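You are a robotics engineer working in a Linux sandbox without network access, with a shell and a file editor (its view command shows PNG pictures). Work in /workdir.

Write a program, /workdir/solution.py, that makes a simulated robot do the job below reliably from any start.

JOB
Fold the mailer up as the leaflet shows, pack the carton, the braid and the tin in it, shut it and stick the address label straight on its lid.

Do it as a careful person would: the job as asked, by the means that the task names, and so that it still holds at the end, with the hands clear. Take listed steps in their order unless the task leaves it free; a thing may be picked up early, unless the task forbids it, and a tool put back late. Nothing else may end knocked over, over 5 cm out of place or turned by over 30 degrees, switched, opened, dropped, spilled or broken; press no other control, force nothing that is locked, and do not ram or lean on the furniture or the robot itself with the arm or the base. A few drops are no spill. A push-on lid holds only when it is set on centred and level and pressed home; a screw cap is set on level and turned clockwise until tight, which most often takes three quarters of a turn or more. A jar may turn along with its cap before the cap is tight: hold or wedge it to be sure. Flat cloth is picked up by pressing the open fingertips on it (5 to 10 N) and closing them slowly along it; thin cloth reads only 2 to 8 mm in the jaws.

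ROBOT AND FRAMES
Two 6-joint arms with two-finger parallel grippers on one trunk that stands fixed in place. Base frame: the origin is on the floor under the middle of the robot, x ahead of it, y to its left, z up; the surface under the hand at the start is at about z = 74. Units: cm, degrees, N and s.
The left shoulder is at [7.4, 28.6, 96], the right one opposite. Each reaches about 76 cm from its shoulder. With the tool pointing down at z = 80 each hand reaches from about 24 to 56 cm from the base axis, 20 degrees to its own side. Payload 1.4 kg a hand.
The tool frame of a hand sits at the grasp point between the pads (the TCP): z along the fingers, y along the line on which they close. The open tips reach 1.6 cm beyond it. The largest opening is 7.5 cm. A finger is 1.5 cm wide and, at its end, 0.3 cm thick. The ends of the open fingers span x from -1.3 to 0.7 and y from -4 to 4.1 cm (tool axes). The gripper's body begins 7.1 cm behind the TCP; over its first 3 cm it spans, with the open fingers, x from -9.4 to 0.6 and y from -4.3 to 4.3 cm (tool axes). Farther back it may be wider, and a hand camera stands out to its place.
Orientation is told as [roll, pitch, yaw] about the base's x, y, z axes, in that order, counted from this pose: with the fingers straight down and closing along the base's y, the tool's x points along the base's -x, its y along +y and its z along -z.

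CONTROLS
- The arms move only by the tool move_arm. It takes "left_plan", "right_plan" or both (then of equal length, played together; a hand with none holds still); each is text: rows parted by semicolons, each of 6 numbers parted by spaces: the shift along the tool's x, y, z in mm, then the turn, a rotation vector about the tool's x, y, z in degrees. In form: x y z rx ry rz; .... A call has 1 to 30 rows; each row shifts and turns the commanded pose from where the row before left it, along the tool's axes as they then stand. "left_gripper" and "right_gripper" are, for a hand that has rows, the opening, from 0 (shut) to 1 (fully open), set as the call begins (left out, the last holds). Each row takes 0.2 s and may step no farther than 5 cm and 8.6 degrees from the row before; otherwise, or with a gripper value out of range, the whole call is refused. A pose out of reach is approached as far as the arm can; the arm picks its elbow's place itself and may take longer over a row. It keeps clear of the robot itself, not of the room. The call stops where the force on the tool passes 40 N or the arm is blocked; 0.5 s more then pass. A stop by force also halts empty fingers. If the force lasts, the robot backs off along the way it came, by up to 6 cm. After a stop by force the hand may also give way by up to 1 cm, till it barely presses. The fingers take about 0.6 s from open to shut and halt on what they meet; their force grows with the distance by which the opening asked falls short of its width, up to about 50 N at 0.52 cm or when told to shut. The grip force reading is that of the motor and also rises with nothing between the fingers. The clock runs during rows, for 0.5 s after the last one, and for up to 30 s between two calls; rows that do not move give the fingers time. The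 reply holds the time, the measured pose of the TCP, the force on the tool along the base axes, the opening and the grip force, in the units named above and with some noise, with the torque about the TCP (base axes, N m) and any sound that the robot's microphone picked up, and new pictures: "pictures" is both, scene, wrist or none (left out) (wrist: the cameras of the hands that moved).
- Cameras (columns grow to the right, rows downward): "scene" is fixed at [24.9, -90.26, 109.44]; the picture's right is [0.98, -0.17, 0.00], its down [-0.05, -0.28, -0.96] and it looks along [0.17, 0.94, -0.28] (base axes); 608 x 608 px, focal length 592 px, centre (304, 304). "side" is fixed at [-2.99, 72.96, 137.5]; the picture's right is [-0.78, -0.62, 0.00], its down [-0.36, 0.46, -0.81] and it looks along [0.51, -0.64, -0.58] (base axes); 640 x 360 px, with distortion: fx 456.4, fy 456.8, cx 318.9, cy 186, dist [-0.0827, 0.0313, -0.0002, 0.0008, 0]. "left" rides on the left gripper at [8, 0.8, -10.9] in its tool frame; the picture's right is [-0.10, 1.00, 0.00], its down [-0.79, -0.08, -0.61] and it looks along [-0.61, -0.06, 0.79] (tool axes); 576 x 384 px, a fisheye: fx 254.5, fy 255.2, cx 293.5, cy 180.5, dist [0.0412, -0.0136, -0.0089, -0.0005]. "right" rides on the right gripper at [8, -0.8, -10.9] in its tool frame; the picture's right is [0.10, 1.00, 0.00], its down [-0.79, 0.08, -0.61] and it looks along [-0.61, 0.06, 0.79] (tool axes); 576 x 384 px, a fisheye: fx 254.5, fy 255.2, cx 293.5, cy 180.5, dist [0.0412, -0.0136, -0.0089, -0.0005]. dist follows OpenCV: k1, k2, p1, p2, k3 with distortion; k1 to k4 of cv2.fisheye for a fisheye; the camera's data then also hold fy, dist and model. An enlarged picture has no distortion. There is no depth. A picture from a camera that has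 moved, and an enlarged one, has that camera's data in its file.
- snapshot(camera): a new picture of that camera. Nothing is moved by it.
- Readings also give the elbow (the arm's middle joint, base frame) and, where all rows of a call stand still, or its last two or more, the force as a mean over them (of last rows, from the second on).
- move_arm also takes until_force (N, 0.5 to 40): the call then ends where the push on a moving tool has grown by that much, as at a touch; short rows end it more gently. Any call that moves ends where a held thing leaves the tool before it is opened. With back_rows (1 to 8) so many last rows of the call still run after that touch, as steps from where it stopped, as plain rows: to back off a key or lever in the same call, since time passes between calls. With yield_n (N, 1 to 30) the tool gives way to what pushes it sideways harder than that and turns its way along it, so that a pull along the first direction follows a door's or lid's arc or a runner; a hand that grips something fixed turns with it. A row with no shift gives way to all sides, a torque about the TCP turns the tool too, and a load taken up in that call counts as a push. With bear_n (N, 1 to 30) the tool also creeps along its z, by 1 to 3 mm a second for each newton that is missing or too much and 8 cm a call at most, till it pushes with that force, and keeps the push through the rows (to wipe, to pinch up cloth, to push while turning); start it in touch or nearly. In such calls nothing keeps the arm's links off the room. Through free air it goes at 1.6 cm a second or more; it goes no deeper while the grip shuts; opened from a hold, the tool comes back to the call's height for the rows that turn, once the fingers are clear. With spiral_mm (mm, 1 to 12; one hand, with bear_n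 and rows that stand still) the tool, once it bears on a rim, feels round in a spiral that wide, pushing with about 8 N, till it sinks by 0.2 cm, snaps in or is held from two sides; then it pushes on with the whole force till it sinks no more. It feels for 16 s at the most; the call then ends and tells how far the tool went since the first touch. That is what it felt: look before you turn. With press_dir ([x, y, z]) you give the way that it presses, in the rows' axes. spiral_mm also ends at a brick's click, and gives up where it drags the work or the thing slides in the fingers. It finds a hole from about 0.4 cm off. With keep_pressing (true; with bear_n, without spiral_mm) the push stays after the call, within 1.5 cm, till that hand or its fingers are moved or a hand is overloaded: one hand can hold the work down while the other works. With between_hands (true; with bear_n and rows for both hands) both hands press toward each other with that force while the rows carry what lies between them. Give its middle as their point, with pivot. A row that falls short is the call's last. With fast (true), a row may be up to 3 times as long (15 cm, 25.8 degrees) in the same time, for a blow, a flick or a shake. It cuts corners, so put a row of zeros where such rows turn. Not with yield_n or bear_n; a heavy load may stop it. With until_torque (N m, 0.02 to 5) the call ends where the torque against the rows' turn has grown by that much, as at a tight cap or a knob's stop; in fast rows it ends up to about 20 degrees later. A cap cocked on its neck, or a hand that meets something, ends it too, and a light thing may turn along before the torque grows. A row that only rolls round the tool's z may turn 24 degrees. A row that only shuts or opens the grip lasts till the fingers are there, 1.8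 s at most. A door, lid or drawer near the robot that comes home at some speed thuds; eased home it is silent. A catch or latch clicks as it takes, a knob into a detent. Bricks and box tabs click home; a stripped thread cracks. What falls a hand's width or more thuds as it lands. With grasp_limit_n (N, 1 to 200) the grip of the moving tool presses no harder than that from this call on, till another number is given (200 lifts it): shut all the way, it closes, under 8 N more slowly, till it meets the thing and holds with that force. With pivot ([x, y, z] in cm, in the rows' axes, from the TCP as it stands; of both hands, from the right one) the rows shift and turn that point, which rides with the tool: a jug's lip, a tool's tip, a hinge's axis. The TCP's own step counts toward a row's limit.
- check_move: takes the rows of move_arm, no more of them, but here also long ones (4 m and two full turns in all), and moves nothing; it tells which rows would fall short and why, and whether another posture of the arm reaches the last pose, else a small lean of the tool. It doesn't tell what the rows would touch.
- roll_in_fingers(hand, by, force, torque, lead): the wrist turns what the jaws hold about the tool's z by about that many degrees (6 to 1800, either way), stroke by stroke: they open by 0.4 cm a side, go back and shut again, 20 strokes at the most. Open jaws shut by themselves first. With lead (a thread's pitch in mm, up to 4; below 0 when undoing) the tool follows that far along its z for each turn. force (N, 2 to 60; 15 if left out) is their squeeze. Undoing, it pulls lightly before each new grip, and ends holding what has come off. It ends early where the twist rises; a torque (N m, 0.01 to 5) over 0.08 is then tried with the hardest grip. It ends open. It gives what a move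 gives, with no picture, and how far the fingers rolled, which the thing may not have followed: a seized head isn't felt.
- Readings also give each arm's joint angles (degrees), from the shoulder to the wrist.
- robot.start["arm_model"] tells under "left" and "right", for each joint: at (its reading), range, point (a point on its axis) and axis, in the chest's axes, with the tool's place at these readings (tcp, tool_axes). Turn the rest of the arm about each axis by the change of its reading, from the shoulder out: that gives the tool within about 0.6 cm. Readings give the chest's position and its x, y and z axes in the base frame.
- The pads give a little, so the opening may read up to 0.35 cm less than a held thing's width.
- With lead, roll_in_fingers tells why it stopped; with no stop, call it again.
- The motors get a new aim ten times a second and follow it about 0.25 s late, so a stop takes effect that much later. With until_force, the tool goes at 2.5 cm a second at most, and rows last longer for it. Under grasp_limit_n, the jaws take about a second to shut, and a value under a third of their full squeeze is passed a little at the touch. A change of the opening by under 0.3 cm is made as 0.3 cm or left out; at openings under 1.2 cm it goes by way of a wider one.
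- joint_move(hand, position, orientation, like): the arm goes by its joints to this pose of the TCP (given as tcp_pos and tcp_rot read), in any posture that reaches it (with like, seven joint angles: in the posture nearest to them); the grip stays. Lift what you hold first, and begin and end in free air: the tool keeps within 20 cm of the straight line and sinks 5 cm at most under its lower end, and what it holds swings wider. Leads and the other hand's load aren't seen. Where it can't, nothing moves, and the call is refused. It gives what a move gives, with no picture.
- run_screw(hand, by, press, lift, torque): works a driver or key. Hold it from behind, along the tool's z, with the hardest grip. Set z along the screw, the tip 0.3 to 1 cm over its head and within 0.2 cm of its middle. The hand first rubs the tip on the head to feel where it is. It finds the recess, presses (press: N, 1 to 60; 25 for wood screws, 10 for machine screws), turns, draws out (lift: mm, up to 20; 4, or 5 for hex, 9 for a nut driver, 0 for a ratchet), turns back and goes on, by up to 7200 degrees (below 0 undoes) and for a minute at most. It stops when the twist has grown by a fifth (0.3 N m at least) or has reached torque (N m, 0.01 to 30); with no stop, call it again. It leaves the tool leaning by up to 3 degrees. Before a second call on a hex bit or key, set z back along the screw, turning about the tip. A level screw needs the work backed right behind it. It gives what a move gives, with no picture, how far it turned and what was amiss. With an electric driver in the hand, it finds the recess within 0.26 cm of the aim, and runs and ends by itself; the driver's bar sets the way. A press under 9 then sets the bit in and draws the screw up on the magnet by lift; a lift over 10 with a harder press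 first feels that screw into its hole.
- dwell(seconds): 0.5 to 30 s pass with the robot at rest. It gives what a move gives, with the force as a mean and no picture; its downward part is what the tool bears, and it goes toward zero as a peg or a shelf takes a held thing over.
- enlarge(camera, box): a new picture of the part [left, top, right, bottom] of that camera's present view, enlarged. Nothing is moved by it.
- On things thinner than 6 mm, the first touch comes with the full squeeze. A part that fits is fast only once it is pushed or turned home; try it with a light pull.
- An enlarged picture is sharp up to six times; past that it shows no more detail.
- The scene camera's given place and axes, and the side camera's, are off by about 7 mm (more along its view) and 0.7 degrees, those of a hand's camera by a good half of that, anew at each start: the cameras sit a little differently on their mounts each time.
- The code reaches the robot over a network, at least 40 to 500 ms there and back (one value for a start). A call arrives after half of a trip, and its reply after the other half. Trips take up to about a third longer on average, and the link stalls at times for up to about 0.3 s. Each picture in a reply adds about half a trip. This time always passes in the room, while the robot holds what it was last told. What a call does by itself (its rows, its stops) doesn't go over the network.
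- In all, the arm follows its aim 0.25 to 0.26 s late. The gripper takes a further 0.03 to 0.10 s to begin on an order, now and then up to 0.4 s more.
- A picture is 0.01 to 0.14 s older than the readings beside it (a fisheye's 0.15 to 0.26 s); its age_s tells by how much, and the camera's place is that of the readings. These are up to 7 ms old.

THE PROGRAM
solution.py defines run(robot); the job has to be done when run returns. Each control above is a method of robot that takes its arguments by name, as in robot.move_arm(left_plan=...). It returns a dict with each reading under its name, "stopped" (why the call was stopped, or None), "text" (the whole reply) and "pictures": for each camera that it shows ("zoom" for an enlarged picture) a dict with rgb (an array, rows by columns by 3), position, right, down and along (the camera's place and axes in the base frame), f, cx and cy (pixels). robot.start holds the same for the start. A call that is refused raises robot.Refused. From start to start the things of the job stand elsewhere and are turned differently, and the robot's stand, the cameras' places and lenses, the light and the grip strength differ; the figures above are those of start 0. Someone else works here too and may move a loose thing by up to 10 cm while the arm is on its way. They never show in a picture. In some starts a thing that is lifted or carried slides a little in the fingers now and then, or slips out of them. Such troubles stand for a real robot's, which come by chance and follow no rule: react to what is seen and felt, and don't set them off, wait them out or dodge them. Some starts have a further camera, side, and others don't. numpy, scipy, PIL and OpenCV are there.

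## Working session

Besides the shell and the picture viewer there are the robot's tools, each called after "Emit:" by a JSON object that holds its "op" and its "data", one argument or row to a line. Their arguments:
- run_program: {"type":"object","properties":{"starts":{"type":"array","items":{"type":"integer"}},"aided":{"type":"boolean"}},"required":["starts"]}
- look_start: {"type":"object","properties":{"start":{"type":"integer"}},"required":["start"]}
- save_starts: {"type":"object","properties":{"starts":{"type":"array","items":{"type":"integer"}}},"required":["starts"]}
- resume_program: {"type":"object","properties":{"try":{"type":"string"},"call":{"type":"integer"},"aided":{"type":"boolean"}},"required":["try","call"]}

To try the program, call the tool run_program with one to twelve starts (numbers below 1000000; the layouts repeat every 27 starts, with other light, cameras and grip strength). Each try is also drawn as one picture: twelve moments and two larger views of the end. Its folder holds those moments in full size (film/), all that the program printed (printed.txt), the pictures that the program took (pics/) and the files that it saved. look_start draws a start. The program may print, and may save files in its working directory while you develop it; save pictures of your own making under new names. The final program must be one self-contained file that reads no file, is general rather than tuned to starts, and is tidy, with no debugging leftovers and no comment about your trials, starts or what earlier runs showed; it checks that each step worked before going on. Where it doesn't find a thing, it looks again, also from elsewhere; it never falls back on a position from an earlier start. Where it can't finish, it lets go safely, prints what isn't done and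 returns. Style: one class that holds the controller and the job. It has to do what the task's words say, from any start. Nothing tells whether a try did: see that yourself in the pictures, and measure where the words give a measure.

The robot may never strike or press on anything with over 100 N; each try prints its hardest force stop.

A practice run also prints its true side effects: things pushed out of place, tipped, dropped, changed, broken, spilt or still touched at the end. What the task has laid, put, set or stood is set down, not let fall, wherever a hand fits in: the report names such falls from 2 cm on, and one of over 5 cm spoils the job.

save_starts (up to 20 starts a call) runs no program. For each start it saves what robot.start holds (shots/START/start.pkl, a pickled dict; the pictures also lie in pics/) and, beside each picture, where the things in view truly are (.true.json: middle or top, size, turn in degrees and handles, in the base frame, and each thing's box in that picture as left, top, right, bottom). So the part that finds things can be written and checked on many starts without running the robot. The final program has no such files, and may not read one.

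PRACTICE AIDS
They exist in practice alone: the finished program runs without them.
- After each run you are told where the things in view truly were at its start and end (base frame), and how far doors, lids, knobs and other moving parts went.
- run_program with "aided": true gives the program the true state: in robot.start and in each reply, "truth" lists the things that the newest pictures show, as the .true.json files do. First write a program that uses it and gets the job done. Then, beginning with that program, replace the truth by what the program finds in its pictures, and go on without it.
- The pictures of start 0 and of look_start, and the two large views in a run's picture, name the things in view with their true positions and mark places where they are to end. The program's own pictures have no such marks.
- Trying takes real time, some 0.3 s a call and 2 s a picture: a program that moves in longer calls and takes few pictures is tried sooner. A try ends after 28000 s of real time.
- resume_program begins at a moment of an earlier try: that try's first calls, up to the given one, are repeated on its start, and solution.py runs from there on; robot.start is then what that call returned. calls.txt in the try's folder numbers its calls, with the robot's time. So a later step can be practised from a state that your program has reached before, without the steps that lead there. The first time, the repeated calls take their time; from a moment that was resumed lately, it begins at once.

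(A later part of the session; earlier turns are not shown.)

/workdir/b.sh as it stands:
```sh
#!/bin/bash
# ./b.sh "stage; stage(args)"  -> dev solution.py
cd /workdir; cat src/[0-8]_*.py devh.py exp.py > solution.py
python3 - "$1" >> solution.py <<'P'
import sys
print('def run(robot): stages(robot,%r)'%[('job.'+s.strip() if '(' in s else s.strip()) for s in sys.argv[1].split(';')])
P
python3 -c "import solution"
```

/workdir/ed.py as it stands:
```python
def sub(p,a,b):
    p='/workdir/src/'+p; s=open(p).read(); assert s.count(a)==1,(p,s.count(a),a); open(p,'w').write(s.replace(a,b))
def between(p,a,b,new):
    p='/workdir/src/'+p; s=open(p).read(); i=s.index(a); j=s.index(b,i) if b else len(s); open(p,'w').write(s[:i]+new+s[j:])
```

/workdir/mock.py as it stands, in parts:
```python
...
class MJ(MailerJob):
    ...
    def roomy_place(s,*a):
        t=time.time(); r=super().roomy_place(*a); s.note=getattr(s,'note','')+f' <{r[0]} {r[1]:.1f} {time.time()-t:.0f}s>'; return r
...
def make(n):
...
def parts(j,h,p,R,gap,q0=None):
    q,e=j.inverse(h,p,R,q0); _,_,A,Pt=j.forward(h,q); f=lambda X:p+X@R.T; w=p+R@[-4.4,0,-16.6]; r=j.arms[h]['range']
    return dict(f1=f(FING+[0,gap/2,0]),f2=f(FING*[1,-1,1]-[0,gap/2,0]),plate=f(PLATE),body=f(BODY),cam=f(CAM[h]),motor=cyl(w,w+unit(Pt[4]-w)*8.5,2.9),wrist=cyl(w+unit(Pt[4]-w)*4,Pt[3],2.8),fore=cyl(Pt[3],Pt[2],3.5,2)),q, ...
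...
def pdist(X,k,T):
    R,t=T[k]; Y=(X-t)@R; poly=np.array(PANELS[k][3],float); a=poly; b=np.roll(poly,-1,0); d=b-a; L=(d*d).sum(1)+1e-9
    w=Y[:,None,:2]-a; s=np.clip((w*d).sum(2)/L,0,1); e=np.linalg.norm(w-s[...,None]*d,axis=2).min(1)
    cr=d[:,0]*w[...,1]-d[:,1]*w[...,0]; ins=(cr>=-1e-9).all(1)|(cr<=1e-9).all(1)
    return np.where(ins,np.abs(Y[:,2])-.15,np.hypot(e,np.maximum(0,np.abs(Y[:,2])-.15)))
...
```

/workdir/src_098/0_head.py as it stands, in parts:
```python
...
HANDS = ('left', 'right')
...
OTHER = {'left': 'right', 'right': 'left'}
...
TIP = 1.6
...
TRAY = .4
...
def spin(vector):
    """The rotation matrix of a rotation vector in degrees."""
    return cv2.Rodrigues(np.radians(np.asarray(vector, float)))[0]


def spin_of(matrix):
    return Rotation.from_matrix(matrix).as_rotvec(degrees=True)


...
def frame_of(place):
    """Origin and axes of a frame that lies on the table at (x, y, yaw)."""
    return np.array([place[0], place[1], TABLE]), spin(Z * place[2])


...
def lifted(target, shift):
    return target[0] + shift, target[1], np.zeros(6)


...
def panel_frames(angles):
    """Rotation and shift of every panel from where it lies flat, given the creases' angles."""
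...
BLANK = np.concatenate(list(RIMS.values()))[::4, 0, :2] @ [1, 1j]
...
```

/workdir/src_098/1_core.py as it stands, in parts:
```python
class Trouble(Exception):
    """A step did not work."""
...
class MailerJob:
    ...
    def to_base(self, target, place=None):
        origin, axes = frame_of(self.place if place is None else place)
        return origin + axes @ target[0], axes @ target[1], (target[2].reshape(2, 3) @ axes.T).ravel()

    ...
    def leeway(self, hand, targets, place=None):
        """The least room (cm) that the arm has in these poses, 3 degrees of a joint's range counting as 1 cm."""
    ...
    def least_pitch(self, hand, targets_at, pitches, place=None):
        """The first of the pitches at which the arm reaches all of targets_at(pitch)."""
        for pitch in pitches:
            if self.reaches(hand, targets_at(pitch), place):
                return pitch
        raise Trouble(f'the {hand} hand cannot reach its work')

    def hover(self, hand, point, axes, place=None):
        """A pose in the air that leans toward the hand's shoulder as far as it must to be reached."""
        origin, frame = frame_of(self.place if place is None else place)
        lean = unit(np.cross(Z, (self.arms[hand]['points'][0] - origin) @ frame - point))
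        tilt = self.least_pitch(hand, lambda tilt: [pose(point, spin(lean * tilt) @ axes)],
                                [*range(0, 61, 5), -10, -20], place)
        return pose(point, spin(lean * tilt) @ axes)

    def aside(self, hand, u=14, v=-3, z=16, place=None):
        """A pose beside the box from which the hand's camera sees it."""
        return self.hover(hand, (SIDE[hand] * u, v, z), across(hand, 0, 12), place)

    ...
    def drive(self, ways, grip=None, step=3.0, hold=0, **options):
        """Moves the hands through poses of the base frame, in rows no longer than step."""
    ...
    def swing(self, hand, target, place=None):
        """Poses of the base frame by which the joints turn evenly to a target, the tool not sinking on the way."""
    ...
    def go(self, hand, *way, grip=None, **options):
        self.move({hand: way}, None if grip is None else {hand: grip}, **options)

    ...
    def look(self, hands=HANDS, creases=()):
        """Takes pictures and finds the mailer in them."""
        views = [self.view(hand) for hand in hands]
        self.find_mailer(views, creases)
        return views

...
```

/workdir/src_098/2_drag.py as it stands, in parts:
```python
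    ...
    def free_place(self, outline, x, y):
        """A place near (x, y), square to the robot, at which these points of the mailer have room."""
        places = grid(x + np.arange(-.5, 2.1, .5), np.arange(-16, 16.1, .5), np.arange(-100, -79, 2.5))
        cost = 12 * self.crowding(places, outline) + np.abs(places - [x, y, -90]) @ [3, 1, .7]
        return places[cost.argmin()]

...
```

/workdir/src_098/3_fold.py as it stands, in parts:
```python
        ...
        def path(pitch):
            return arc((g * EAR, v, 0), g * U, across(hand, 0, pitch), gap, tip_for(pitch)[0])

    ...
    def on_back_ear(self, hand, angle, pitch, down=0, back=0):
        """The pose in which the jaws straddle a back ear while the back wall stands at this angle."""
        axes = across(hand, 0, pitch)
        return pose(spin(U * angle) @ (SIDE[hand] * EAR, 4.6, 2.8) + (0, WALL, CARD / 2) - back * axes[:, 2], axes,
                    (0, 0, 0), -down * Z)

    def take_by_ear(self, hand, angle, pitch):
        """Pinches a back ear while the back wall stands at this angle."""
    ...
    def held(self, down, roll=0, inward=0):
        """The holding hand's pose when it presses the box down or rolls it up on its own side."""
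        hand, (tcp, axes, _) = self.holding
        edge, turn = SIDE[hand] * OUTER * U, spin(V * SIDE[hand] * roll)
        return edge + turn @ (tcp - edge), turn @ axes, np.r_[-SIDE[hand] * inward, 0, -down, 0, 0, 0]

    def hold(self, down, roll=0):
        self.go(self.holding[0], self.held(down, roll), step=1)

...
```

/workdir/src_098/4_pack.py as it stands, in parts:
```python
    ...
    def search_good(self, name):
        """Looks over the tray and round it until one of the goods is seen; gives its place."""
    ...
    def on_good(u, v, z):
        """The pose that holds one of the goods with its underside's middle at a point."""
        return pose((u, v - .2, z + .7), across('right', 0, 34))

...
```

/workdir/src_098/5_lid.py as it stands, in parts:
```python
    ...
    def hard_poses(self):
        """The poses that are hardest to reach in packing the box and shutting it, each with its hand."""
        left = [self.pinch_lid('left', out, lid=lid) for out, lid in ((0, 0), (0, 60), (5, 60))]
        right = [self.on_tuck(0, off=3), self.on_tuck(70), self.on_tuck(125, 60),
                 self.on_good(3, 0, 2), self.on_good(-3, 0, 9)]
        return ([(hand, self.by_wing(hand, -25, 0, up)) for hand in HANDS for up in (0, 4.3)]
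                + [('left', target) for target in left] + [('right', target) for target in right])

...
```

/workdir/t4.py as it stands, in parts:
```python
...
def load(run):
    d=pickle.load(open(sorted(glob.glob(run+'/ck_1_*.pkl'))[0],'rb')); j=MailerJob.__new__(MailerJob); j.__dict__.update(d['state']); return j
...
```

View /workdir/runs/099_start1005/film.png

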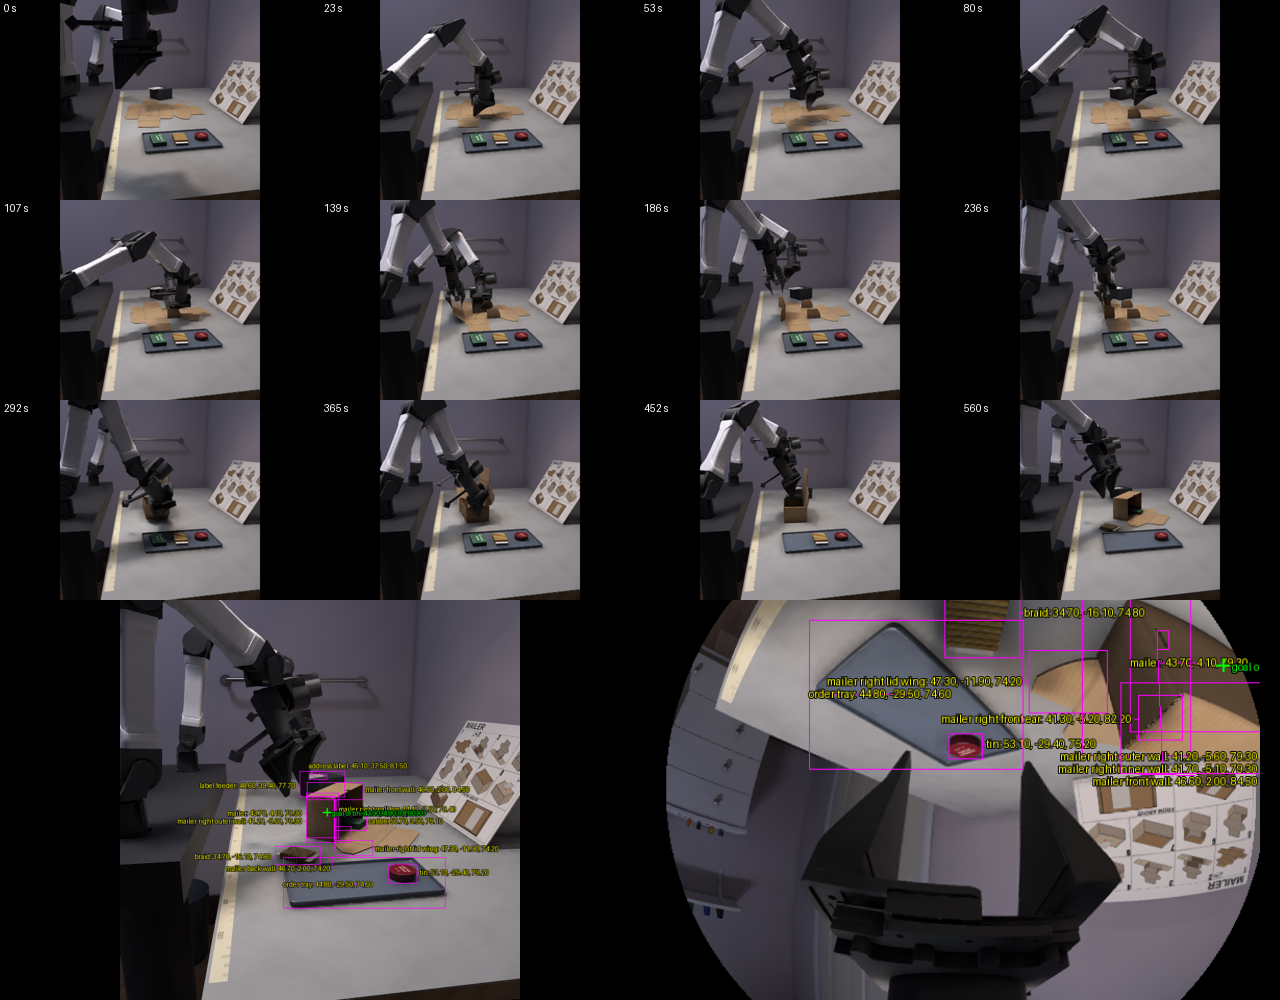

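```bash
cd /workdir; export OMP_NUM_THREADS=1 OPENBLAS_NUM_THREADS=1; cat > /tmp/w.py <<'EOF'
import sys; sys.path.insert(0,'/workdir')
from ed import *
between('3_fold.py',"        angle, last = 0, None\n","    def held(self","""        for hand in HANDS * 4:
            angle = np.clip(self.angles.get('back', 0), 0, 88)
            until = min(angle + 36, 89)
            first = self.least_pitch(hand, lambda p: [self.on_back_ear(hand, angle, p, back=b) for b in (0, 6)],
                                     np.arange(45 - until + angle, 46, 3))
            self.take_by_ear(hand, angle, first)
            if self.holding:
                here = self.held(0)
                self.go(OTHER[hand], here, here, here, lifted(here, -7 * here[1][:, 2]), grip=3)
            turning = [self.on_back_ear(hand, a, first + a - angle, 3) for a in np.linspace(angle, until, 5)]
            self.go(hand, *turning, step=1)
            self.holding, self.angles['back'] = (hand, turning[-1]), until - 3
            self.go(OTHER[hand], self.aside(OTHER[hand]))
            self.look([OTHER[hand]], ['back'])
            if hand == 'left' and self.angles['back'] > 84:
                self.hold(9)
                return
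        raise Trouble('the back wall would not stand up')

""")
EOF
python3 /tmp/w.py; sed -n '/def raise_back_wall/,/def hold(/p' src/3_fold.py; sed -n '195,262p' runs/099_start1005/calls.txt | awk '{printf "%s:%s%s ", $1,$2,substr($4,1,1)}'; ls runs/099_start1005/pics/*.png | tail -36 | xargs -n1 basename | tr '\n' ' '; ls runs/099_start1005/film
```

```text
    def raise_back_wall(self):
        """Turns the back wall upright by its ears, hand over hand; the left hand then keeps it there."""
        self.move({hand: [pose((g * 14, -4, 16), along(hand)), pose((g * 13, 0, 15), across(hand, 0, 10))]
                   for hand, g in SIDE.items()})
        for hand in HANDS * 4:
            angle = np.clip(self.angles.get('back', 0), 0, 88)
            until = min(angle + 36, 89)
            first = self.least_pitch(hand, lambda p: [self.on_back_ear(hand, angle, p, back=b) for b in (0, 6)],
                                     np.arange(45 - until + angle, 46, 3))
            self.take_by_ear(hand, angle, first)
            if self.holding:
                here = self.held(0)
                self.go(OTHER[hand], here, here, here, lifted(here, -7 * here[1][:, 2]), grip=3)
            turning = [self.on_back_ear(hand, a, first + a - angle, 3) for a in np.linspace(angle, until, 5)]
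            self.go(hand, *turning, step=1)
            self.holding, self.angles['back'] = (hand, turning[-1]), until - 3
            self.go(OTHER[hand], self.aside(OTHER[hand]))
            self.look([OTHER[hand]], ['back'])
            if hand == 'left' and self.angles['back'] > 84:
                self.hold(9)
                return
        raise Trouble('the back wall would not stand up')

    def held(self, down, roll=0, inward=0):
        """The holding hand's pose when it presses the box down or rolls it up on its own side."""
        hand, (tcp, axes, _) = self.holding
        edge, turn = SIDE[hand] * OUTER * U, spin(V * SIDE[hand] * roll)
        return edge + turn @ (tcp - edge), turn @ axes, np.r_[-SIDE[hand] * inward, 0, -down, 0, 0, 0]

    def hold(self, down, roll=0):
195:424.1s 196:427.0m 197:427.4s 198:432.0m 199:432.4s 200:434.2m 201:434.7s 202:437.3m 203:441.5m 204:443.7m 205:447.5m 206:447.9s 207:448.5s 208:451.9m 209:454.0m 210:456.1m 211:460.2m 212:461.6m 213:466.1m 214:466.5s 215:471.3m 216:473.8m 217:474.3s 218:478.8m 219:479.2s 220:481.1m 221:481.5s 222:484.1m 223:488.4m 224:490.8m 225:491.9m 226:497.3m 227:501.7m 228:502.1s 229:506.9m 230:509.5m 231:509.9s 232:514.5m 233:514.9s 234:516.7m 235:517.1s 236:519.1m 237:519.5s 238:522.1m 239:526.0m 240:528.1m 241:531.9m 242:532.3s 243:532.9s 244:535.0m 245:537.6m 246:538.0s 247:538.5s 248:540.7m 249:543.5m 250:544.0s 251:544.6s 252:546.8m 253:548.4m 254:548.8s 255:549.4s 256:551.5m 257:552.9m 258:553.4s 259:554.0s 260:556.0m 261:557.8m 262:559.7m 103_right.png 119_left.png 120_right.png 133_left.png 134_right.png 155_right.png 164_right.png 194_left.png 196_left.png 205_left.png 232_left.png 233_right.png 235_right.png 238_right.png 240_right.png 245_left.png 246_right.png 254_right.png 257_right.png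 260_right.png 262_right.png 269_right.png 273_right.png 275_right.png 277_right.png 279_right.png 284_left.png 285_right.png 289_left.png 290_right.png 293_left.png 294_right.png 297_left.png 298_right.png 301_left.png 302_right.png 00_0s.png
01_23s.png
02_53s.png
03_80s.png
04_107s.png
05_139s.png
06_186s.png
07_236s.png
08_292s.png
09_365s.png
10_452s.png
11_560s.png
```

```bash
cd /workdir; cat > mont.py <<'E'
import sys,cv2,numpy as np,glob
run=sys.argv[1]; names=sys.argv[2:]
ims=[]
for n in names:
    f=glob.glob(f'runs/{run}/pics/{n}*.png')[0]; im=cv2.imread(f); im=(255*(im/255.)**.75).astype(np.uint8)
    im=cv2.resize(im,(504,336)); cv2.putText(im,f.split('/')[-1],(5,18),0,.6,(0,255,255),2); ims.append(im)
while len(ims)%3: ims.append(ims[0]*0)
cv2.imwrite('v/m.png',np.vstack([np.hstack(ims[i:i+3]) for i in range(0,len(ims),3)]))
E
python3 mont.py 099_start1005 254 257 260 262 269 273 275 277 279 284 285 290
```

```text
(no output)
```

View /workdir/v/m.png

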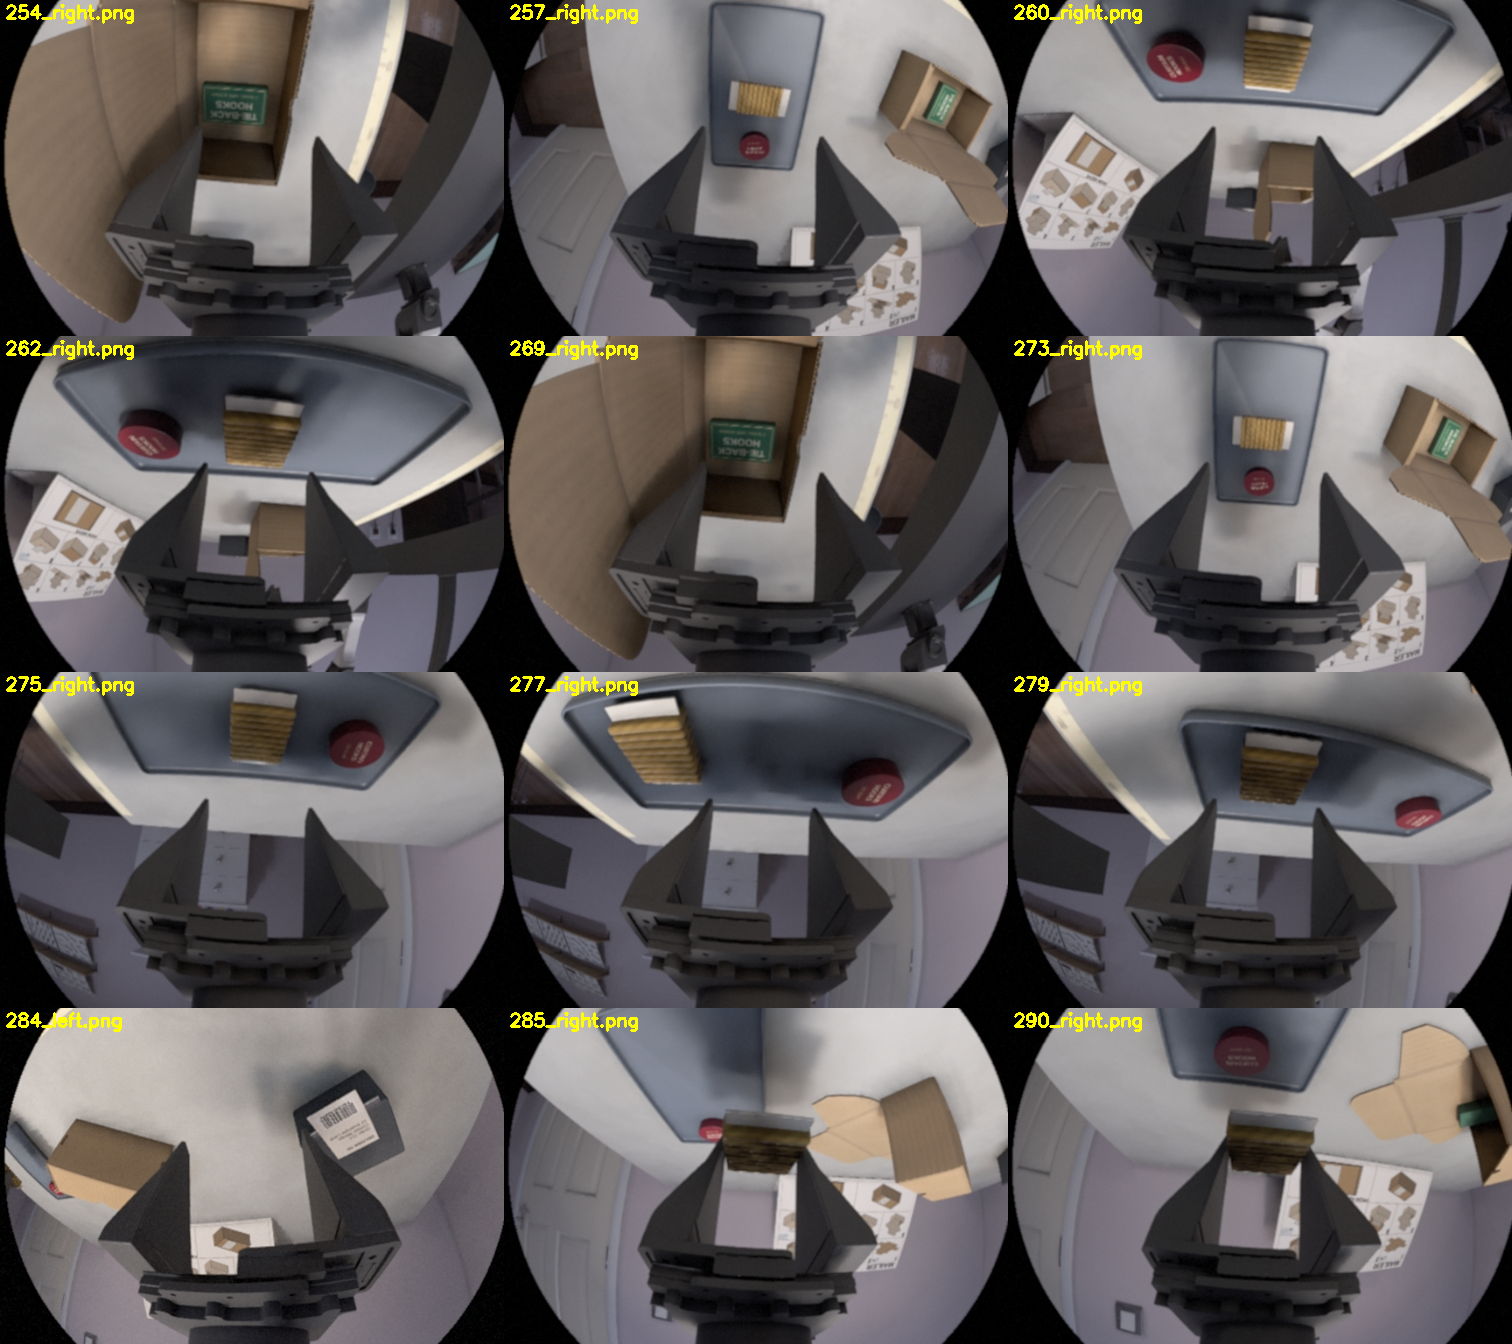

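```bash
cd /workdir; cat mk.sh; cat mock.py
```

```text
#!/bin/bash
# mock of the stages after folding
cd /workdir; export OMP_NUM_THREADS=1 OPENBLAS_NUM_THREADS=1; ./b.sh "$(cat stages1.txt)"; Q=$(sed -e 's/look_around; //; s/; /; -/g; s/^/-/' stages0.txt)
python3 mock.py "$Q; ${2:-set_box_aside; pack; crease_wings; shut_lid; stick_label}" "$1" | sed -e 's/  */ /g; s/\[ /[/g; s/ \]/]/g; s/\. / /g; s/\.\]/]/g'
"""kinematic mock: catches python errors and unreachable poses"""
from dv import truth
import pickle,sys
exec(open('solution.py').read())
class Mock:
    Refused=RuntimeError
    def __init__(s,st): s.start=st; s.r={k:v for k,v in st.items() if k not in('pictures','arm_model')}; s.t=0; s.trace=[]
    def move_arm(s,**k):
        for h in HANDS:
            if h+'_gripper' in k: assert 0<=k[h+'_gripper']<=1; s.r[h+'_finger_gap']=k[h+'_gripper']*7.5
        P={}
        for h in HANDS:
            p=np.array(s.r[h+'_tcp_pos']); R=Rotation.from_euler('xyz',s.r[h+'_tcp_rot'],degrees=True).as_matrix()*[-1,1,-1]; P[h]=[(p,R)]
            if h+'_plan' not in k: continue
            rows=np.array([r.split() for r in k[h+'_plan'].split(';')],float); n=len(rows); q=np.array(s.r[h+'_joint angles'])[JOINTS]
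            assert n<=30 and np.linalg.norm(rows[:,:3],axis=1).max()<=50 and np.linalg.norm(rows[:,3:],axis=1).max()<=8.6,rows
            for r in rows: p=p+R@r[:3]/10; R=R@spin(r[3:]); P[h].append((p,R)); q=s.job.inverse(h,p,R,q)[0]
            s.r[h+'_tcp_pos']=list(p); s.r[h+'_tcp_rot']=list(Rotation.from_matrix(R*[-1,1,-1]).as_euler('xyz',degrees=True)); s.r[h+'_joint angles']=list(np.insert(q,2,0))
        s.t+=.2*n+.5; s.r['t']=round(s.t,1); s.r['text']=''; s.trace.append((P,{h:s.r[h+'_finger_gap'] for h in HANDS},s.job.place.copy(),dict(s.job.angles),[f'{f.name}:{f.lineno}' for f in traceback.extract_stack() if f.filename=='<string>' and f.name not in('go','move','work','<module>','drive')][-1])); return dict(s.r)
    def dwell(s,**k): return dict(s.r)
for _n in dir(Dev):
    if _n[0]=='x': setattr(MailerJob,_n,getattr(Dev,_n))
def rect(c,sz,yaw): return np.array([np.array(c)[:2]+(spin(Z*yaw)@[a*sz[0]/2,b*sz[1]/2,0])[:2] for a,b in ((1,1),(1,-1),(-1,-1),(-1,1))])
class MJ(MailerJob):
    def peek(s,*a): pass
    def zoom(s,*a,**k): pass
    def log(s,*a): pass
    def zoomb(s,*a): pass
    def view(s,h): return None
    def survey(s,stations):
        for st in stations: s.drive({h:[st[h]] for h in HANDS},{h:7.5 for h in HANDS},step=4)
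    def measure(s,hands,name,c,*a,**k): s.angles[name]=90; return 90
    def locate(s,*a,**k): return 1
    def listen(s,r): s.reply=r; s.clicks+=1
    def gap(s,h): return 1
    def press(s,h,at,f,up=.6): s.go(h,at(up,0),at(0,0),at(0,f),step=.5); return 0,f
    def find_mailer(s,*a): pass
    def look(s,*a): pass
    def sight_good(s,name,near=0): t=s.T[name]; return np.r_[t['centre'][:2],t['yaw']+90 if name!='tin' else 0],TRAY
    def take_by_ear(s,h,a,p): s.go(h,*[s.on_back_ear(h,a,p,back=b) for b in (7,3,0)],grip=3)
    def keep_square(s): pass
    def holds_good(s,name): return True
    def lies_in_box(s,name,floor):
        L=[s.hover('right',p,along('right')) for p in ((10,-7,13),(0,-2,13))]; s.drive({'right': s.swing('right', s.aside('right', 10, -7, 13))}); s.go('right', *L, grip=OPENING); s.go('right',L[0], s.aside('right',15,-6)); return True
    def view(s,h): return s
    def roomy_place(s,*a):
        t=time.time(); r=super().roomy_place(*a); s.note=getattr(s,'note','')+f' <{r[0]} {r[1]:.1f} {time.time()-t:.0f}s>'; return r
    def plan_label(s,l):
        n=s.note; t=time.time(); r=super().plan_label(l); s.note=n+f' L{r[:3]}{r[3] if (r[3]!=s.place).any() else ""} {time.time()-t:.0f}s'; return r
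def likeliest(views,place,angles,name,c): return c[-1]
def find_label(j,near,height,reach=16): l=j.T['address label']; return (np.r_[l['centre'][:2],l['yaw']] if reach==16 else j.place),1
def find_held_label(*a): return np.zeros(2),1
def make(n):
    st=pickle.load(open(f'shots/{n}/start.pkl','rb')); r=Mock(st); j=MJ(r); r.job=j; T=truth(n); m=T['mailer']; l=T['address label']; tr=T.get('order tray')
    if tr is None:
        cs=np.array([T[k]['centre'] for k in ('carton','braid','tin') if k in T]); d=cs[0]-cs[-1]; tr=dict(centre=cs.mean(0),yaw=np.degrees(np.arctan2(d[1],d[0]))+90)
    j.tray=rect(tr['centre'],(15,27),tr['yaw']); j.feeder=rect(l['centre']+spin(Z*l['yaw'])@[0,4.05,0],(12,11.8),l['yaw']); j.place=np.array([*m['centre'][:2],m['yaw']]); j.T=T
    for h in HANDS:
        p,R,_=j.to_base(pose((SIDE[h]*20,33,21),across(h)),(0,0,-90)); r.r[h+'_tcp_pos']=list(p); r.r[h+'_tcp_rot']=[0,0,0]; r.r[h+'_joint angles']=list(np.insert(j.inverse(h,p,R)[0],2,0))
    j.reply=dict(r.r); j.command={h:j.reading(h) for h in HANDS}; j.aim={h:j.where(h) for h in HANDS}; return j

from scipy.spatial import cKDTree
def seg(a,b,st=.5): a,b=np.array(a,float),np.array(b,float); return np.linspace(a,b,int(np.linalg.norm(b-a)/st)+2)
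def finger():
    Pn=[]
    for z in np.r_[np.arange(1.55,-6.3,-.5),-6.3]:
        x0=np.interp(-z,[-1.55,2.6,4.2,5.2],[-.6,-4.3,-6.5,-9.4]); t=np.interp(-z,[-1.55,1.2,5.3],[.2,.65,2.3]); t2=.2+(t-.2)*.4
        Pn+=[seg([.7,0,z],[x0,0,z]),seg([.7,0,z],[.7,t,z]),seg([.7,t,z],[max(x0,-2),t,z]),seg([max(x0,-2),t,z],[x0,t2,z])]
    return np.vstack(Pn)
FING=finger()
def boxpts(lo,hi,st=.8):
    g=np.stack(np.meshgrid(*[np.linspace(a,b,int((b-a)/st)+2) for a,b in zip(lo,hi)]),-1).reshape(-1,3)
    return g[(np.isclose(g,lo)|np.isclose(g,hi)).any(1)]
def cyl(a,b,r,st=1.):
    a,b=np.array(a,float),np.array(b,float); d=unit(b-a); u=unit(np.cross(d,[.3,.5,.81])); v=np.cross(d,u); t=np.linspace(0,6.283,int(6.283*r/st)+4)
    ring=np.cos(t)[:,None]*u+np.sin(t)[:,None]*v
    return np.vstack([(seg(a,b,st)[:,None]+r*ring).reshape(-1,3)]+[e+r*.5*ring for e in (a,b)])
PLATE=boxpts([-9.4,-4.3,-8.7],[.7,4.3,-6.3]); BODY=cyl([-4.4,0,-8.7],[-4.4,0,-19],2.9)
CAM={h:np.r_[boxpts([7,-.8*SIDE[h]-1.3,-13.5],[10,-.8*SIDE[h]+1.3,-10.4]),cyl([-2,0,-12],[8,-.8*SIDE[h],-12],.5)] for h in HANDS}
def parts(j,h,p,R,gap,q0=None):
    q,e=j.inverse(h,p,R,q0); _,_,A,Pt=j.forward(h,q); f=lambda X:p+X@R.T; w=p+R@[-4.4,0,-16.6]; r=j.arms[h]['range']
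    return dict(f1=f(FING+[0,gap/2,0]),f2=f(FING*[1,-1,1]-[0,gap/2,0]),plate=f(PLATE),body=f(BODY),cam=f(CAM[h]),motor=cyl(w,w+unit(Pt[4]-w)*8.5,2.9),wrist=cyl(w+unit(Pt[4]-w)*4,Pt[3],2.8),fore=cyl(Pt[3],Pt[2],3.5,2)),q,(np.minimum(q-r[:,0],r[:,1]-q) if e<.2 else np.r_[-e,np.ones(5)*99])
def boxd(X,c,yaw,half): return np.linalg.norm(np.maximum(0,np.abs((X-c)@spin(Z*yaw))-half),axis=1).min()
def pdist(X,k,T):
    R,t=T[k]; Y=(X-t)@R; poly=np.array(PANELS[k][3],float); a=poly; b=np.roll(poly,-1,0); d=b-a; L=(d*d).sum(1)+1e-9
    w=Y[:,None,:2]-a; s=np.clip((w*d).sum(2)/L,0,1); e=np.linalg.norm(w-s[...,None]*d,axis=2).min(1)
    cr=d[:,0]*w[...,1]-d[:,1]*w[...,0]; ins=(cr>=-1e-9).all(1)|(cr<=1e-9).all(1)
    return np.where(ins,np.abs(Y[:,2])-.15,np.hypot(e,np.maximum(0,np.abs(Y[:,2])-.15)))
def room(j,H):
    l=j.T['address label']; B=spin(Z*l['yaw']); out=[]
    (c,sz,a)=cv2.minAreaRect(np.float32(j.tray))
    for h,(P,q,m) in H.items():
        out.append(('joint',m.min()/3,f'{h[0]}{m.argmin()}'))
        for n,X in P.items():
            out+=[('feeder',min(boxd(X,l['centre']+B@[0,4.05,-3.75],l['yaw'],[6,5.9,3.75]),boxd(X,l['centre'],l['yaw'],[3,4.25,0])),h[0]+n),('tray',boxd(X,[*c,75],a,[sz[0]/2,sz[1]/2,1]),h[0]+n),('beam',boxd(X,[0,0,85.75],0,[14.5,60,2.75])-1,h[0]+n)]
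            if n not in('f1','f2'): out.append(('table',X[:,2].min()-74,h[0]+n))
    if len(H)==2:
        A,Bb=[np.vstack(list(H[h][0].values())) for h in HANDS]; d,i=cKDTree(A).query(Bb,distance_upper_bound=4); k=d.argmin()
        nm=lambda h,i:list(H[h][0])[np.searchsorted(np.cumsum([len(x) for x in H[h][0].values()]),i,'right')]
        if d[k]<4: out.append(('hands',d[k]-1,nm('left',i[k])+'-'+nm('right',k)))
    return out
def audit(j,lim=1.5,every=3):
    """worst clearances of the moves since the last audit"""
    worst={}; qs={h:None for h in HANDS}
    for (P,gap,place,A,ci) in j.robot.trace:
        n=max(map(len,P.values()))
        for k in sorted(set(list(range(1,n,every))+[n-1])):
            H={h:parts(j,h,*P[h][min(k,len(P[h])-1)],gap[h],qs[h]) for h in HANDS}; qs={h:H[h][1] for h in HANDS}
            rs=room(j,H)
            if A.get('left outer') and not any(x in ci for x in('shift_box','turn_box','shut_lid')):
                T=panel_frames(A); o,B=frame_of(place)
                for h in HANDS:
                    for n2,X in H[h][0].items():
                        X=(X-o)@B; X=X[(np.abs(X[:,0])<17)&(np.abs(X[:,1])<8)&(X[:,2]<27)]
                        if len(X) and not(n2 in('f1','f2') and any(x in ci for x in('lid','wing','label','let_go','set_box'))):
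                            rs+=[('box',pdist(X,k2,T).min()+1,h[0]+n2+'-'+k2) for k2 in PANELS]
            for w,d,n_ in rs:
                if w=='tray' and n_ in('rf1','rf2') and 'pick_good' in ci or w=='feeder' and n_ in('lf1','lf2') and 'pick_label' in ci: continue
                if d<worst.get(w,(lim,))[0]: worst[w]=(d,n_,ci)
    j.robot.trace=[]; return ' '.join(f'{w}:{d:.1f}({n}@{c})' for w,(d,n,c) in worst.items())
def check(j,A,poses,lim=.6,skip=()):
    """poses: hand -> (p,R,w,gap) in the mailer frame"""
    T=panel_frames(A); o,B=frame_of(j.place); H={h:parts(j,h,*j.to_base(ps[:3])[:2],ps[3]) for h,ps in poses.items()}
    out=[f'{w}:{d:.1f}({n})' for w,d,n in room(j,H) if d<1.5]
    for h in H:
        for n,X in H[h][0].items():
            for k in PANELS:
                d=pdist((X-o)@B,k,T).min()
                if d<lim and k not in skip: out.append(f'{h[0]}.{n}-{k} {d:.1f}')
    return ', '.join(out)
def draw(j,A,poses,s=7):
    T=panel_frames(A); ims=[]; o_,B=frame_of(j.place)
    X={h:(np.vstack(list(parts(j,h,*j.to_base(ps[:3])[:2],ps[3])[0].values()))-o_)@B for h,ps in poses.items()}
    for M,o in (([[1,0,0],[0,0,-1]],(200,300)),([[0,1,0],[0,0,-1]],(200,300)),([[1,0,0],[0,-1,0]],(200,190))):
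        im=np.full((330,400,3),255,np.uint8); pr=lambda Y:np.int32(Y@np.array(M).T*s+o)
        for h,Y in X.items():
            q=pr(Y); q=q[(q[:,0]>=0)&(q[:,0]<400)&(q[:,1]>=0)&(q[:,1]<330)]; im[q[:,1],q[:,0]]=(200,0,0) if h=='left' else (0,130,0)
        for k in PANELS: R,t=T[k]; cv2.polylines(im,[pr(np.c_[PANELS[k][3],np.zeros(len(PANELS[k][3]))]@R.T+t)],True,(0,90,220))
        ims.append(im)
    cv2.imwrite('/workdir/v/m.png',np.hstack(ims))
def dry(args):
    n,names=args; j=make(n); o=f'{n}'
    for name in names:
        quiet=name.startswith('-'); name=name.lstrip('-')
        try: exec('j.'+name+('' if '(' in name else '()'))
        except Trouble as e: o+=f' [{name}] '+str(e)+' '+' '.join(f'{f.name}:{f.lineno}' for f in traceback.extract_tb(e.__traceback__)[2:]); break
        if name=='square_up': o+=f' {j.place}'
        if quiet: j.robot.trace=[]
        else: a=audit(j); o+=f' [{name[:22]}] '+a if a else ''
    return o+getattr(j,'note','')+f' t={j.robot.t:.0f}'
if __name__=='__main__':
    from multiprocessing import Pool
    ns=eval(sys.argv[2]) if len(sys.argv)>2 else range(27)
    for o in Pool(2).map(dry,[(n,[x.strip() for x in sys.argv[1].split(';')]) for n in ns]): print(o)
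```

```bash
cd /workdir; export OMP_NUM_THREADS=1 OPENBLAS_NUM_THREADS=1; ./b.sh "$(cat stages1.txt)"; cat stages0.txt; cat > t10.py <<'E'
from mock import *
import pickle
out={}
for n in range(27):
    j=make(n); j.place=np.r_[j.free_place(np.r_[BLANK,[u+1j*v for u in (-23,19) for v in range(-10,17,2)]],39,0)]
    room_=[u + 1j * v for u in range(-37, 13, 2) for v in range(-8, 7, 2)]
    j.place=j.free_place(room_,38.5,0)
    j.angles={f'{h} {k}':90 for h in HANDS for k in ('outer','top','inner','front ear','back ear')}; j.angles.update(back=89.5,front=89,lid=0)
    j.place=j.roomy_place([u + 1j * v for u in range(-13, 18, 2) for v in range(-6, 7, 2)], j.hard_poses(), 4)[0]
    out[n]=(j.place,j.angles)
    o,B=frame_of(j.place); s=f'{n} {j.place} '
    for name in ('carton','braid','tin'):
        if name not in j.T: continue
        t=j.T[name]; p=(np.array(t['centre'])-o)@B
        s+=f' {name[0]}({p[0]:.0f},{p[1]:.0f})'
        if name=='tin': continue
        for turn in (0,180):
            pl=np.r_[t['centre'][:2],t['yaw']+90+turn]; lw=j.leeway('right',[j.on_good(0,0,z) for z in (0,4)],pl)
            if lw>-.5: s+=f' [{(pl[2]-j.place[2]+180)%360-180:.0f}:{lw:.1f}]'
    print(s,flush=True)
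pickle.dump(out,open('boxplaces.pkl','wb'))
E
python3 t10.py
```

```text
look_around; square_up; crease_back_ear('right'); crease_back_ear('left'); stand_front_wall; crease_front_ear('left'); crease_front_ear('right'); raise_back_wall; roll_side('right'); lock_side('right'); change_hands; roll_side('left'); lock_side('left')
0 [  39.   -2. -100.]  c(35,5) [-32:6.3] b(28,10) [-39:6.3] t(21,14)
1 [ 40.5   0.  -96. ]  c(34,22) [-81:5.4] b(35,14) [-88:6.3] [92:4.5] t(36,5)
2 [ 42.   2. -92.]  c(26,-7) [69:6.3] b(30,0) [62:6.3] t(33,8)
3 [ 40.5  -4.  -96. ]  c(30,-9) [-76:6.3] b(29,-1) [97:2.3] [-83:6.3] t(27,7)
4 [ 40.5   0.  -96. ]  c(29,8) [89:6.3] [-91:2.5] b(29,17) [82:6.3] [-98:1.2] t(30,25)
5 [ 40.5  -4.  -96. ]  c(24,10) [3:6.3] b(32,10) [-4:6.3] t(40,10)
6 [ 40.5   0.  -96. ]  c(30,-1) [100:3.2] [-80:5.6] b(29,7) [93:6.3] [-87:4.0] t(28,16)
7 [ 40.5  -6.  -96. ]  c(26,5) [-82:6.3] [98:3.2] b(26,-3) [-89:3.5] [91:4.5] t(27,-12)
8 [  37.5  -10.  -100. ]  c(32,11) [-78:6.3] b(30,19) [95:1.8] [-85:6.3] t(29,28)
9 [  37.5   -6.  -104. ]  c(32,19) [-72:6.3] b(34,11) [-79:6.3] t(36,3)
10 [ 40.5   4.  -92. ]  c(28,6) [86:6.3] [-94:0.1] b(29,15) [79:6.3] t(30,23)
11 [ 40.5  -6.  -96. ]  c(37,-1) [-84:6.3] b(36,8) [89:1.1] [-91:6.3] t(36,16)
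12 [  39.  -12. -100.]  c(30,-6) [-81:6.3] b(29,2) [92:0.3] [-88:6.3] t(28,11)
13 [ 40.5 -10.  -96. ]  c(27,-2) [85:3.4] [-95:5.2] b(29,6) [78:6.3] [-102:3.6] t(30,14)
14 [ 40.5   0.  -96. ]  c(41,9) [-16:6.3] b(33,12) [-23:6.3] t(25,14)
15 [ 40.5   0.  -96. ]  c(27,21) [-78:2.9] b(28,13) [-85:5.1] [95:6.3] t(29,5)
16 [  37.5   -6.  -104. ]  c(28,30) [-68:6.3] b(30,22) [-75:6.3] [105:0.6] t(33,15)
17 [ 40.5  -8.  -96. ]  c(28,8) [63:6.3] b(32,15) [56:6.3] t(36,22)
18 [ 39.   2. -96.]  c(26,1) [97:6.3] [-83:0.8] b(25,9) [90:6.3] [-90:0.1] t(25,17)
19 [  39.   -4. -100.]  c(35,6) [74:6.3] [-106:1.0] b(37,13) [67:6.3] [-113:0.1] t(40,21)
20 [ 40.5   0.  -96. ]  c(35,3) [95:2.2] [-85:6.3] b(35,11) [88:5.9] [-92:5.5] t(34,19)
21 [ 39.   2. -96.]  c(29,-4) [101:4.9] [-79:2.3] b(28,4) [94:6.3] [-86:1.6] t(26,12)
22 [  37.5  -12.  -100. ]  c(30,13) [82:5.1] [-98:6.2] b(32,21) [75:6.3] [-105:2.5] t(33,29)
23 [ 39.   2. -96.]  c(27,4) [103:5.0] [-77:4.9] b(26,12) [96:6.3] [-84:3.3] t(25,21)
24 [ 40.5   0.  -96. ]  c(27,14) [-65:6.3] [115:-0.1] b(30,7) [-72:6.3] [108:0.8] t(33,-1)
25 [ 40.5   4.  -92. ]  c(29,-3) [69:6.3] b(32,5) [62:6.3] t(35,12)
26 [  39.  -12. -100.]  c(31,-3) [-84:6.3] b(30,5) [89:1.2] [-91:6.3] t(30,13)
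```

```bash
cd /workdir; export OMP_NUM_THREADS=1 OPENBLAS_NUM_THREADS=1; cat > t11.py <<'E'
from mock import *
import pickle
BP=pickle.load(open('boxplaces.pkl','rb'))
def clear(j,way,gap=6.6):
    T=panel_frames(j.angles); o,B=frame_of(j.place); best=(9,'')
    dense=[way[0]]
    for a,b in zip(way,way[1:]):
        t=spin_of(a[1].T@b[1]); n=int(max(np.linalg.norm(b[0]-a[0])/2,np.linalg.norm(t)/6))+1
        dense+=[(a[0]+(b[0]-a[0])*k/n,a[1]@spin(t*k/n)) for k in range(1,n+1)]
    for k,w in enumerate(dense):
        for n2,X in parts(j,'right',w[0],w[1],gap)[0].items():
            X=(X-o)@B; X=X[(np.abs(X[:,0])<21)&(np.abs(X[:,1])<12)&(X[:,2]<31)]
            if len(X):
                for k2 in ('lid','tuck','right wing','right outer','front','back','right top'):
                    d=pdist(X,k2,T).min()
                    if d<best[0]: best=(d,f'{n2}-{k2[-5:]}@{k}/{len(dense)-1}')
    return '%.1f %s'%best
def poses(j,pl):
    def at(up):
        tcp, axes, _ = j.on_good(0, 0, TRAY + up)
        return j.hover('right', tcp + TIP * axes[:, 2], axes, pl)
    return at
if __name__=='__main__':
  for n in eval(sys.argv[1]):
    j=make(n); j.place,j.angles=BP[n]; o,B=frame_of(j.place)
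    for name in ('carton','braid'):
      t=j.T[name]
      for shift in ((0,0),(-8,0)) if n==6 and name=='braid' else [(0,0)]:
        pl=np.r_[np.add(t['centre'][:2],shift),t['yaw']+90]; pl[2]=j.place[2]+(pl[2]-j.place[2])%180-180
        if j.leeway('right',[j.on_good(0,0,z) for z in (0,4)],pl)<0: continue
        at=poses(j,pl); j.search_good(name)
        a=[j.aim['right']]+j.swing('right',at(7),pl); j.drive({'right':a[1:]})
        b=[j.to_base(at(u),pl) for u in (7,0,9)]; j.drive({'right':b})
        c=[j.aim['right']]+j.swing('right',j.on_good(22,0,10))
        print(n,name[0],np.round((np.r_[pl[:2],74]-o)@B)[:2],round(pl[2]-j.place[2]),'| in',clear(j,a),'| pick',clear(j,b),'| out',clear(j,c,4.8),flush=True)
E
python3 t11.py "[6,3,7,12,13,15,20,24,26,0,1,8,9,11]"
```

```text
Traceback (most recent call last):
  File "/workdir/t11.py", line 32, in <module>
    a=[j.aim['right']]+j.swing('right',at(7),pl); j.drive({'right':a[1:]})
                                                  ~~~~~~~^^^^^^^^^^^^^^^^^
  File "<string>", line 750, in drive
  File "/workdir/mock.py", line 19, in move_arm
    s.t+=.2*n+.5; s.r['t']=round(s.t,1); s.r['text']=''; s.trace.append((P,{h:s.r[h+'_finger_gap'] for h in HANDS},s.job.place.copy(),dict(s.job.angles),[f'{f.name}:{f.lineno}' for f in traceback.extract_stack() if f.filename=='<string>' and f.name not in('go','move','work','<module>','drive')][-1])); return dict(s.r)
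                                                                                                                                                         ~~~~~~~~~~~~~~~~~~~~~~~~~~~~~~~~~~~~~~~~~~~~~~~~~~~~~~~~~~~~~~~~~~~~~~~~~~~~~~~~~~~~~~~~~~~~~~~~~~~~~~~~~~~~~~~~~~~~~~~~~~~~~~~~~~~~~~~~~~~~~~^^^^
IndexError: list index out of range
```

```bash
cd /workdir; export OMP_NUM_THREADS=1 OPENBLAS_NUM_THREADS=1; sed -i "s/if f.filename=='<string>' and f.name not in('go','move','work','<module>','drive')\]\[-1\]/if f.filename=='<string>' and f.name not in('go','move','work','<module>','drive')][-1:] or ['']/; s/dict(s.job.angles),\[f'{f.name}/dict(s.job.angles),([f'{f.name}/; s/\[-1:\] or \[''\]/[-1:] or [''])[0]/" mock.py; python3 t11.py "[6,3,7,12,13,15,20,24,26,0,1,8,9,11]"
```

```text
6 c [30. -1.] -80 | in 7.3 cam-outer@16/16 | pick 3.6 cam-outer@4/9 | out 6.4 f1- wing@16/16
6 b [29.  7.] -87 | in -0.1 cam- wing@17/18 | pick -0.1 cam- wing@7/9 | out 0.0 cam- wing@1/20
6 b [30. -1.] -87 | in 6.0 cam- wing@18/18 | pick 3.4 cam-outer@4/9 | out 6.0 cam- wing@0/20
3 c [30. -9.] -76 | in 9.0  | pick 9.0  | out 6.4 f1- wing@14/14
3 b [29. -1.] -83 | in 6.5 cam-t top@16/16 | pick 2.6 cam-outer@4/9 | out 6.4 f1- wing@18/18
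7 c [26.  5.] -82 | in 1.6 cam- wing@17/17 | pick -0.1 cam-outer@4/9 | out 1.8 cam- wing@0/18
7 b [26. -3.] -89 | in 5.2 cam-t top@18/18 | pick 0.3 cam-outer@4/9 | out 6.4 f1- wing@18/18
12 c [30. -6.] -81 | in 7.7 cam-outer@14/14 | pick 4.5 cam-outer@4/9 | out 6.4 f1- wing@17/17
12 b [29.  2.] -88 | in 2.7 cam- wing@16/16 | pick 2.7 cam-outer@4/9 | out 2.8 cam- wing@0/20
13 c [27. -2.] -95 | in 5.4 cam- wing@16/16 | pick 1.0 cam-outer@4/9 | out 5.5 cam- wing@0/21
13 b [29.  6.] -102 | in -0.0 cam- wing@16/18 | pick 1.2 cam- wing@0/9 | out 0.2 cam- wing@2/24
15 c [27. 21.] -78 | in 4.5 cam- wing@12/16 | pick 9.0  | out 2.1 cam- wing@5/16
15 b [28. 13.] -85 | in 1.3 cam- wing@20/24 | pick 3.9 cam- wing@8/9 | out 0.6 cam- wing@2/19
20 c [35.  3.] -85 | in 4.7 cam- wing@16/16 | pick 4.6 cam- wing@6/9 | out 5.3 cam- wing@0/18
20 b [35. 11.] -92 | in 4.8 cam- wing@22/24 | pick 5.2 cam- wing@7/9 | out 2.3 cam- wing@5/21
24 c [27. 14.] -65 | in -0.1 cam- wing@14/14 | pick -0.1 cam- wing@8/9 | out -0.1 cam- wing@1/15
24 b [30.  7.] -72 | in 2.8 cam- wing@21/21 | pick 2.8 cam- wing@1/9 | out 2.9 cam- wing@0/16
26 c [31. -3.] -84 | in 7.8 cam-outer@14/14 | pick 4.3 cam-outer@4/9 | out 6.4 f1- wing@18/18
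26 b [30.  5.] -91 | in -0.0 cam- wing@16/16 | pick -0.1 cam- wing@2/9 | out 0.6 cam- wing@0/21
0 c [35.  5.] -32 | in 9.0  | pick 9.0  | out 6.4 f1- wing@9/9
0 b [28. 10.] -39 | in 6.7 plate- wing@11/11 | pick 6.5 plate- wing@1/9 | out 5.3 f1- wing@3/9
1 c [34. 22.] -81 | in 9.0  | pick 9.0  | out 3.1 cam- wing@7/16
1 b [35. 14.] -88 | in 6.0 cam- wing@15/16 | pick 6.5 cam- wing@7/9 | out 2.6 cam- wing@5/18
8 c [32. 11.] -78 | in 1.2 cam- wing@14/14 | pick 1.1 cam- wing@7/9 | out 1.7 cam- wing@2/18
8 b [30. 19.] -85 | in 7.3 cam- wing@10/14 | pick 9.0  | out 3.7 cam- wing@5/19
9 c [32. 19.] -72 | in 6.4 cam- wing@13/14 | pick 9.0  | out 2.8 cam- wing@5/18
9 b [34. 11.] -79 | in 3.8 cam- wing@14/14 | pick 3.8 cam- wing@7/9 | out 3.4 cam- wing@3/18
11 c [37. -1.] -84 | in 8.9 cam- wing@14/14 | pick 8.9 cam- wing@6/9 | out 6.4 f1- wing@18/18
11 b [36.  8.] -91 | in 5.0 cam- wing@16/16 | pick 5.0 cam- wing@7/9 | out 4.5 cam- wing@3/21
```

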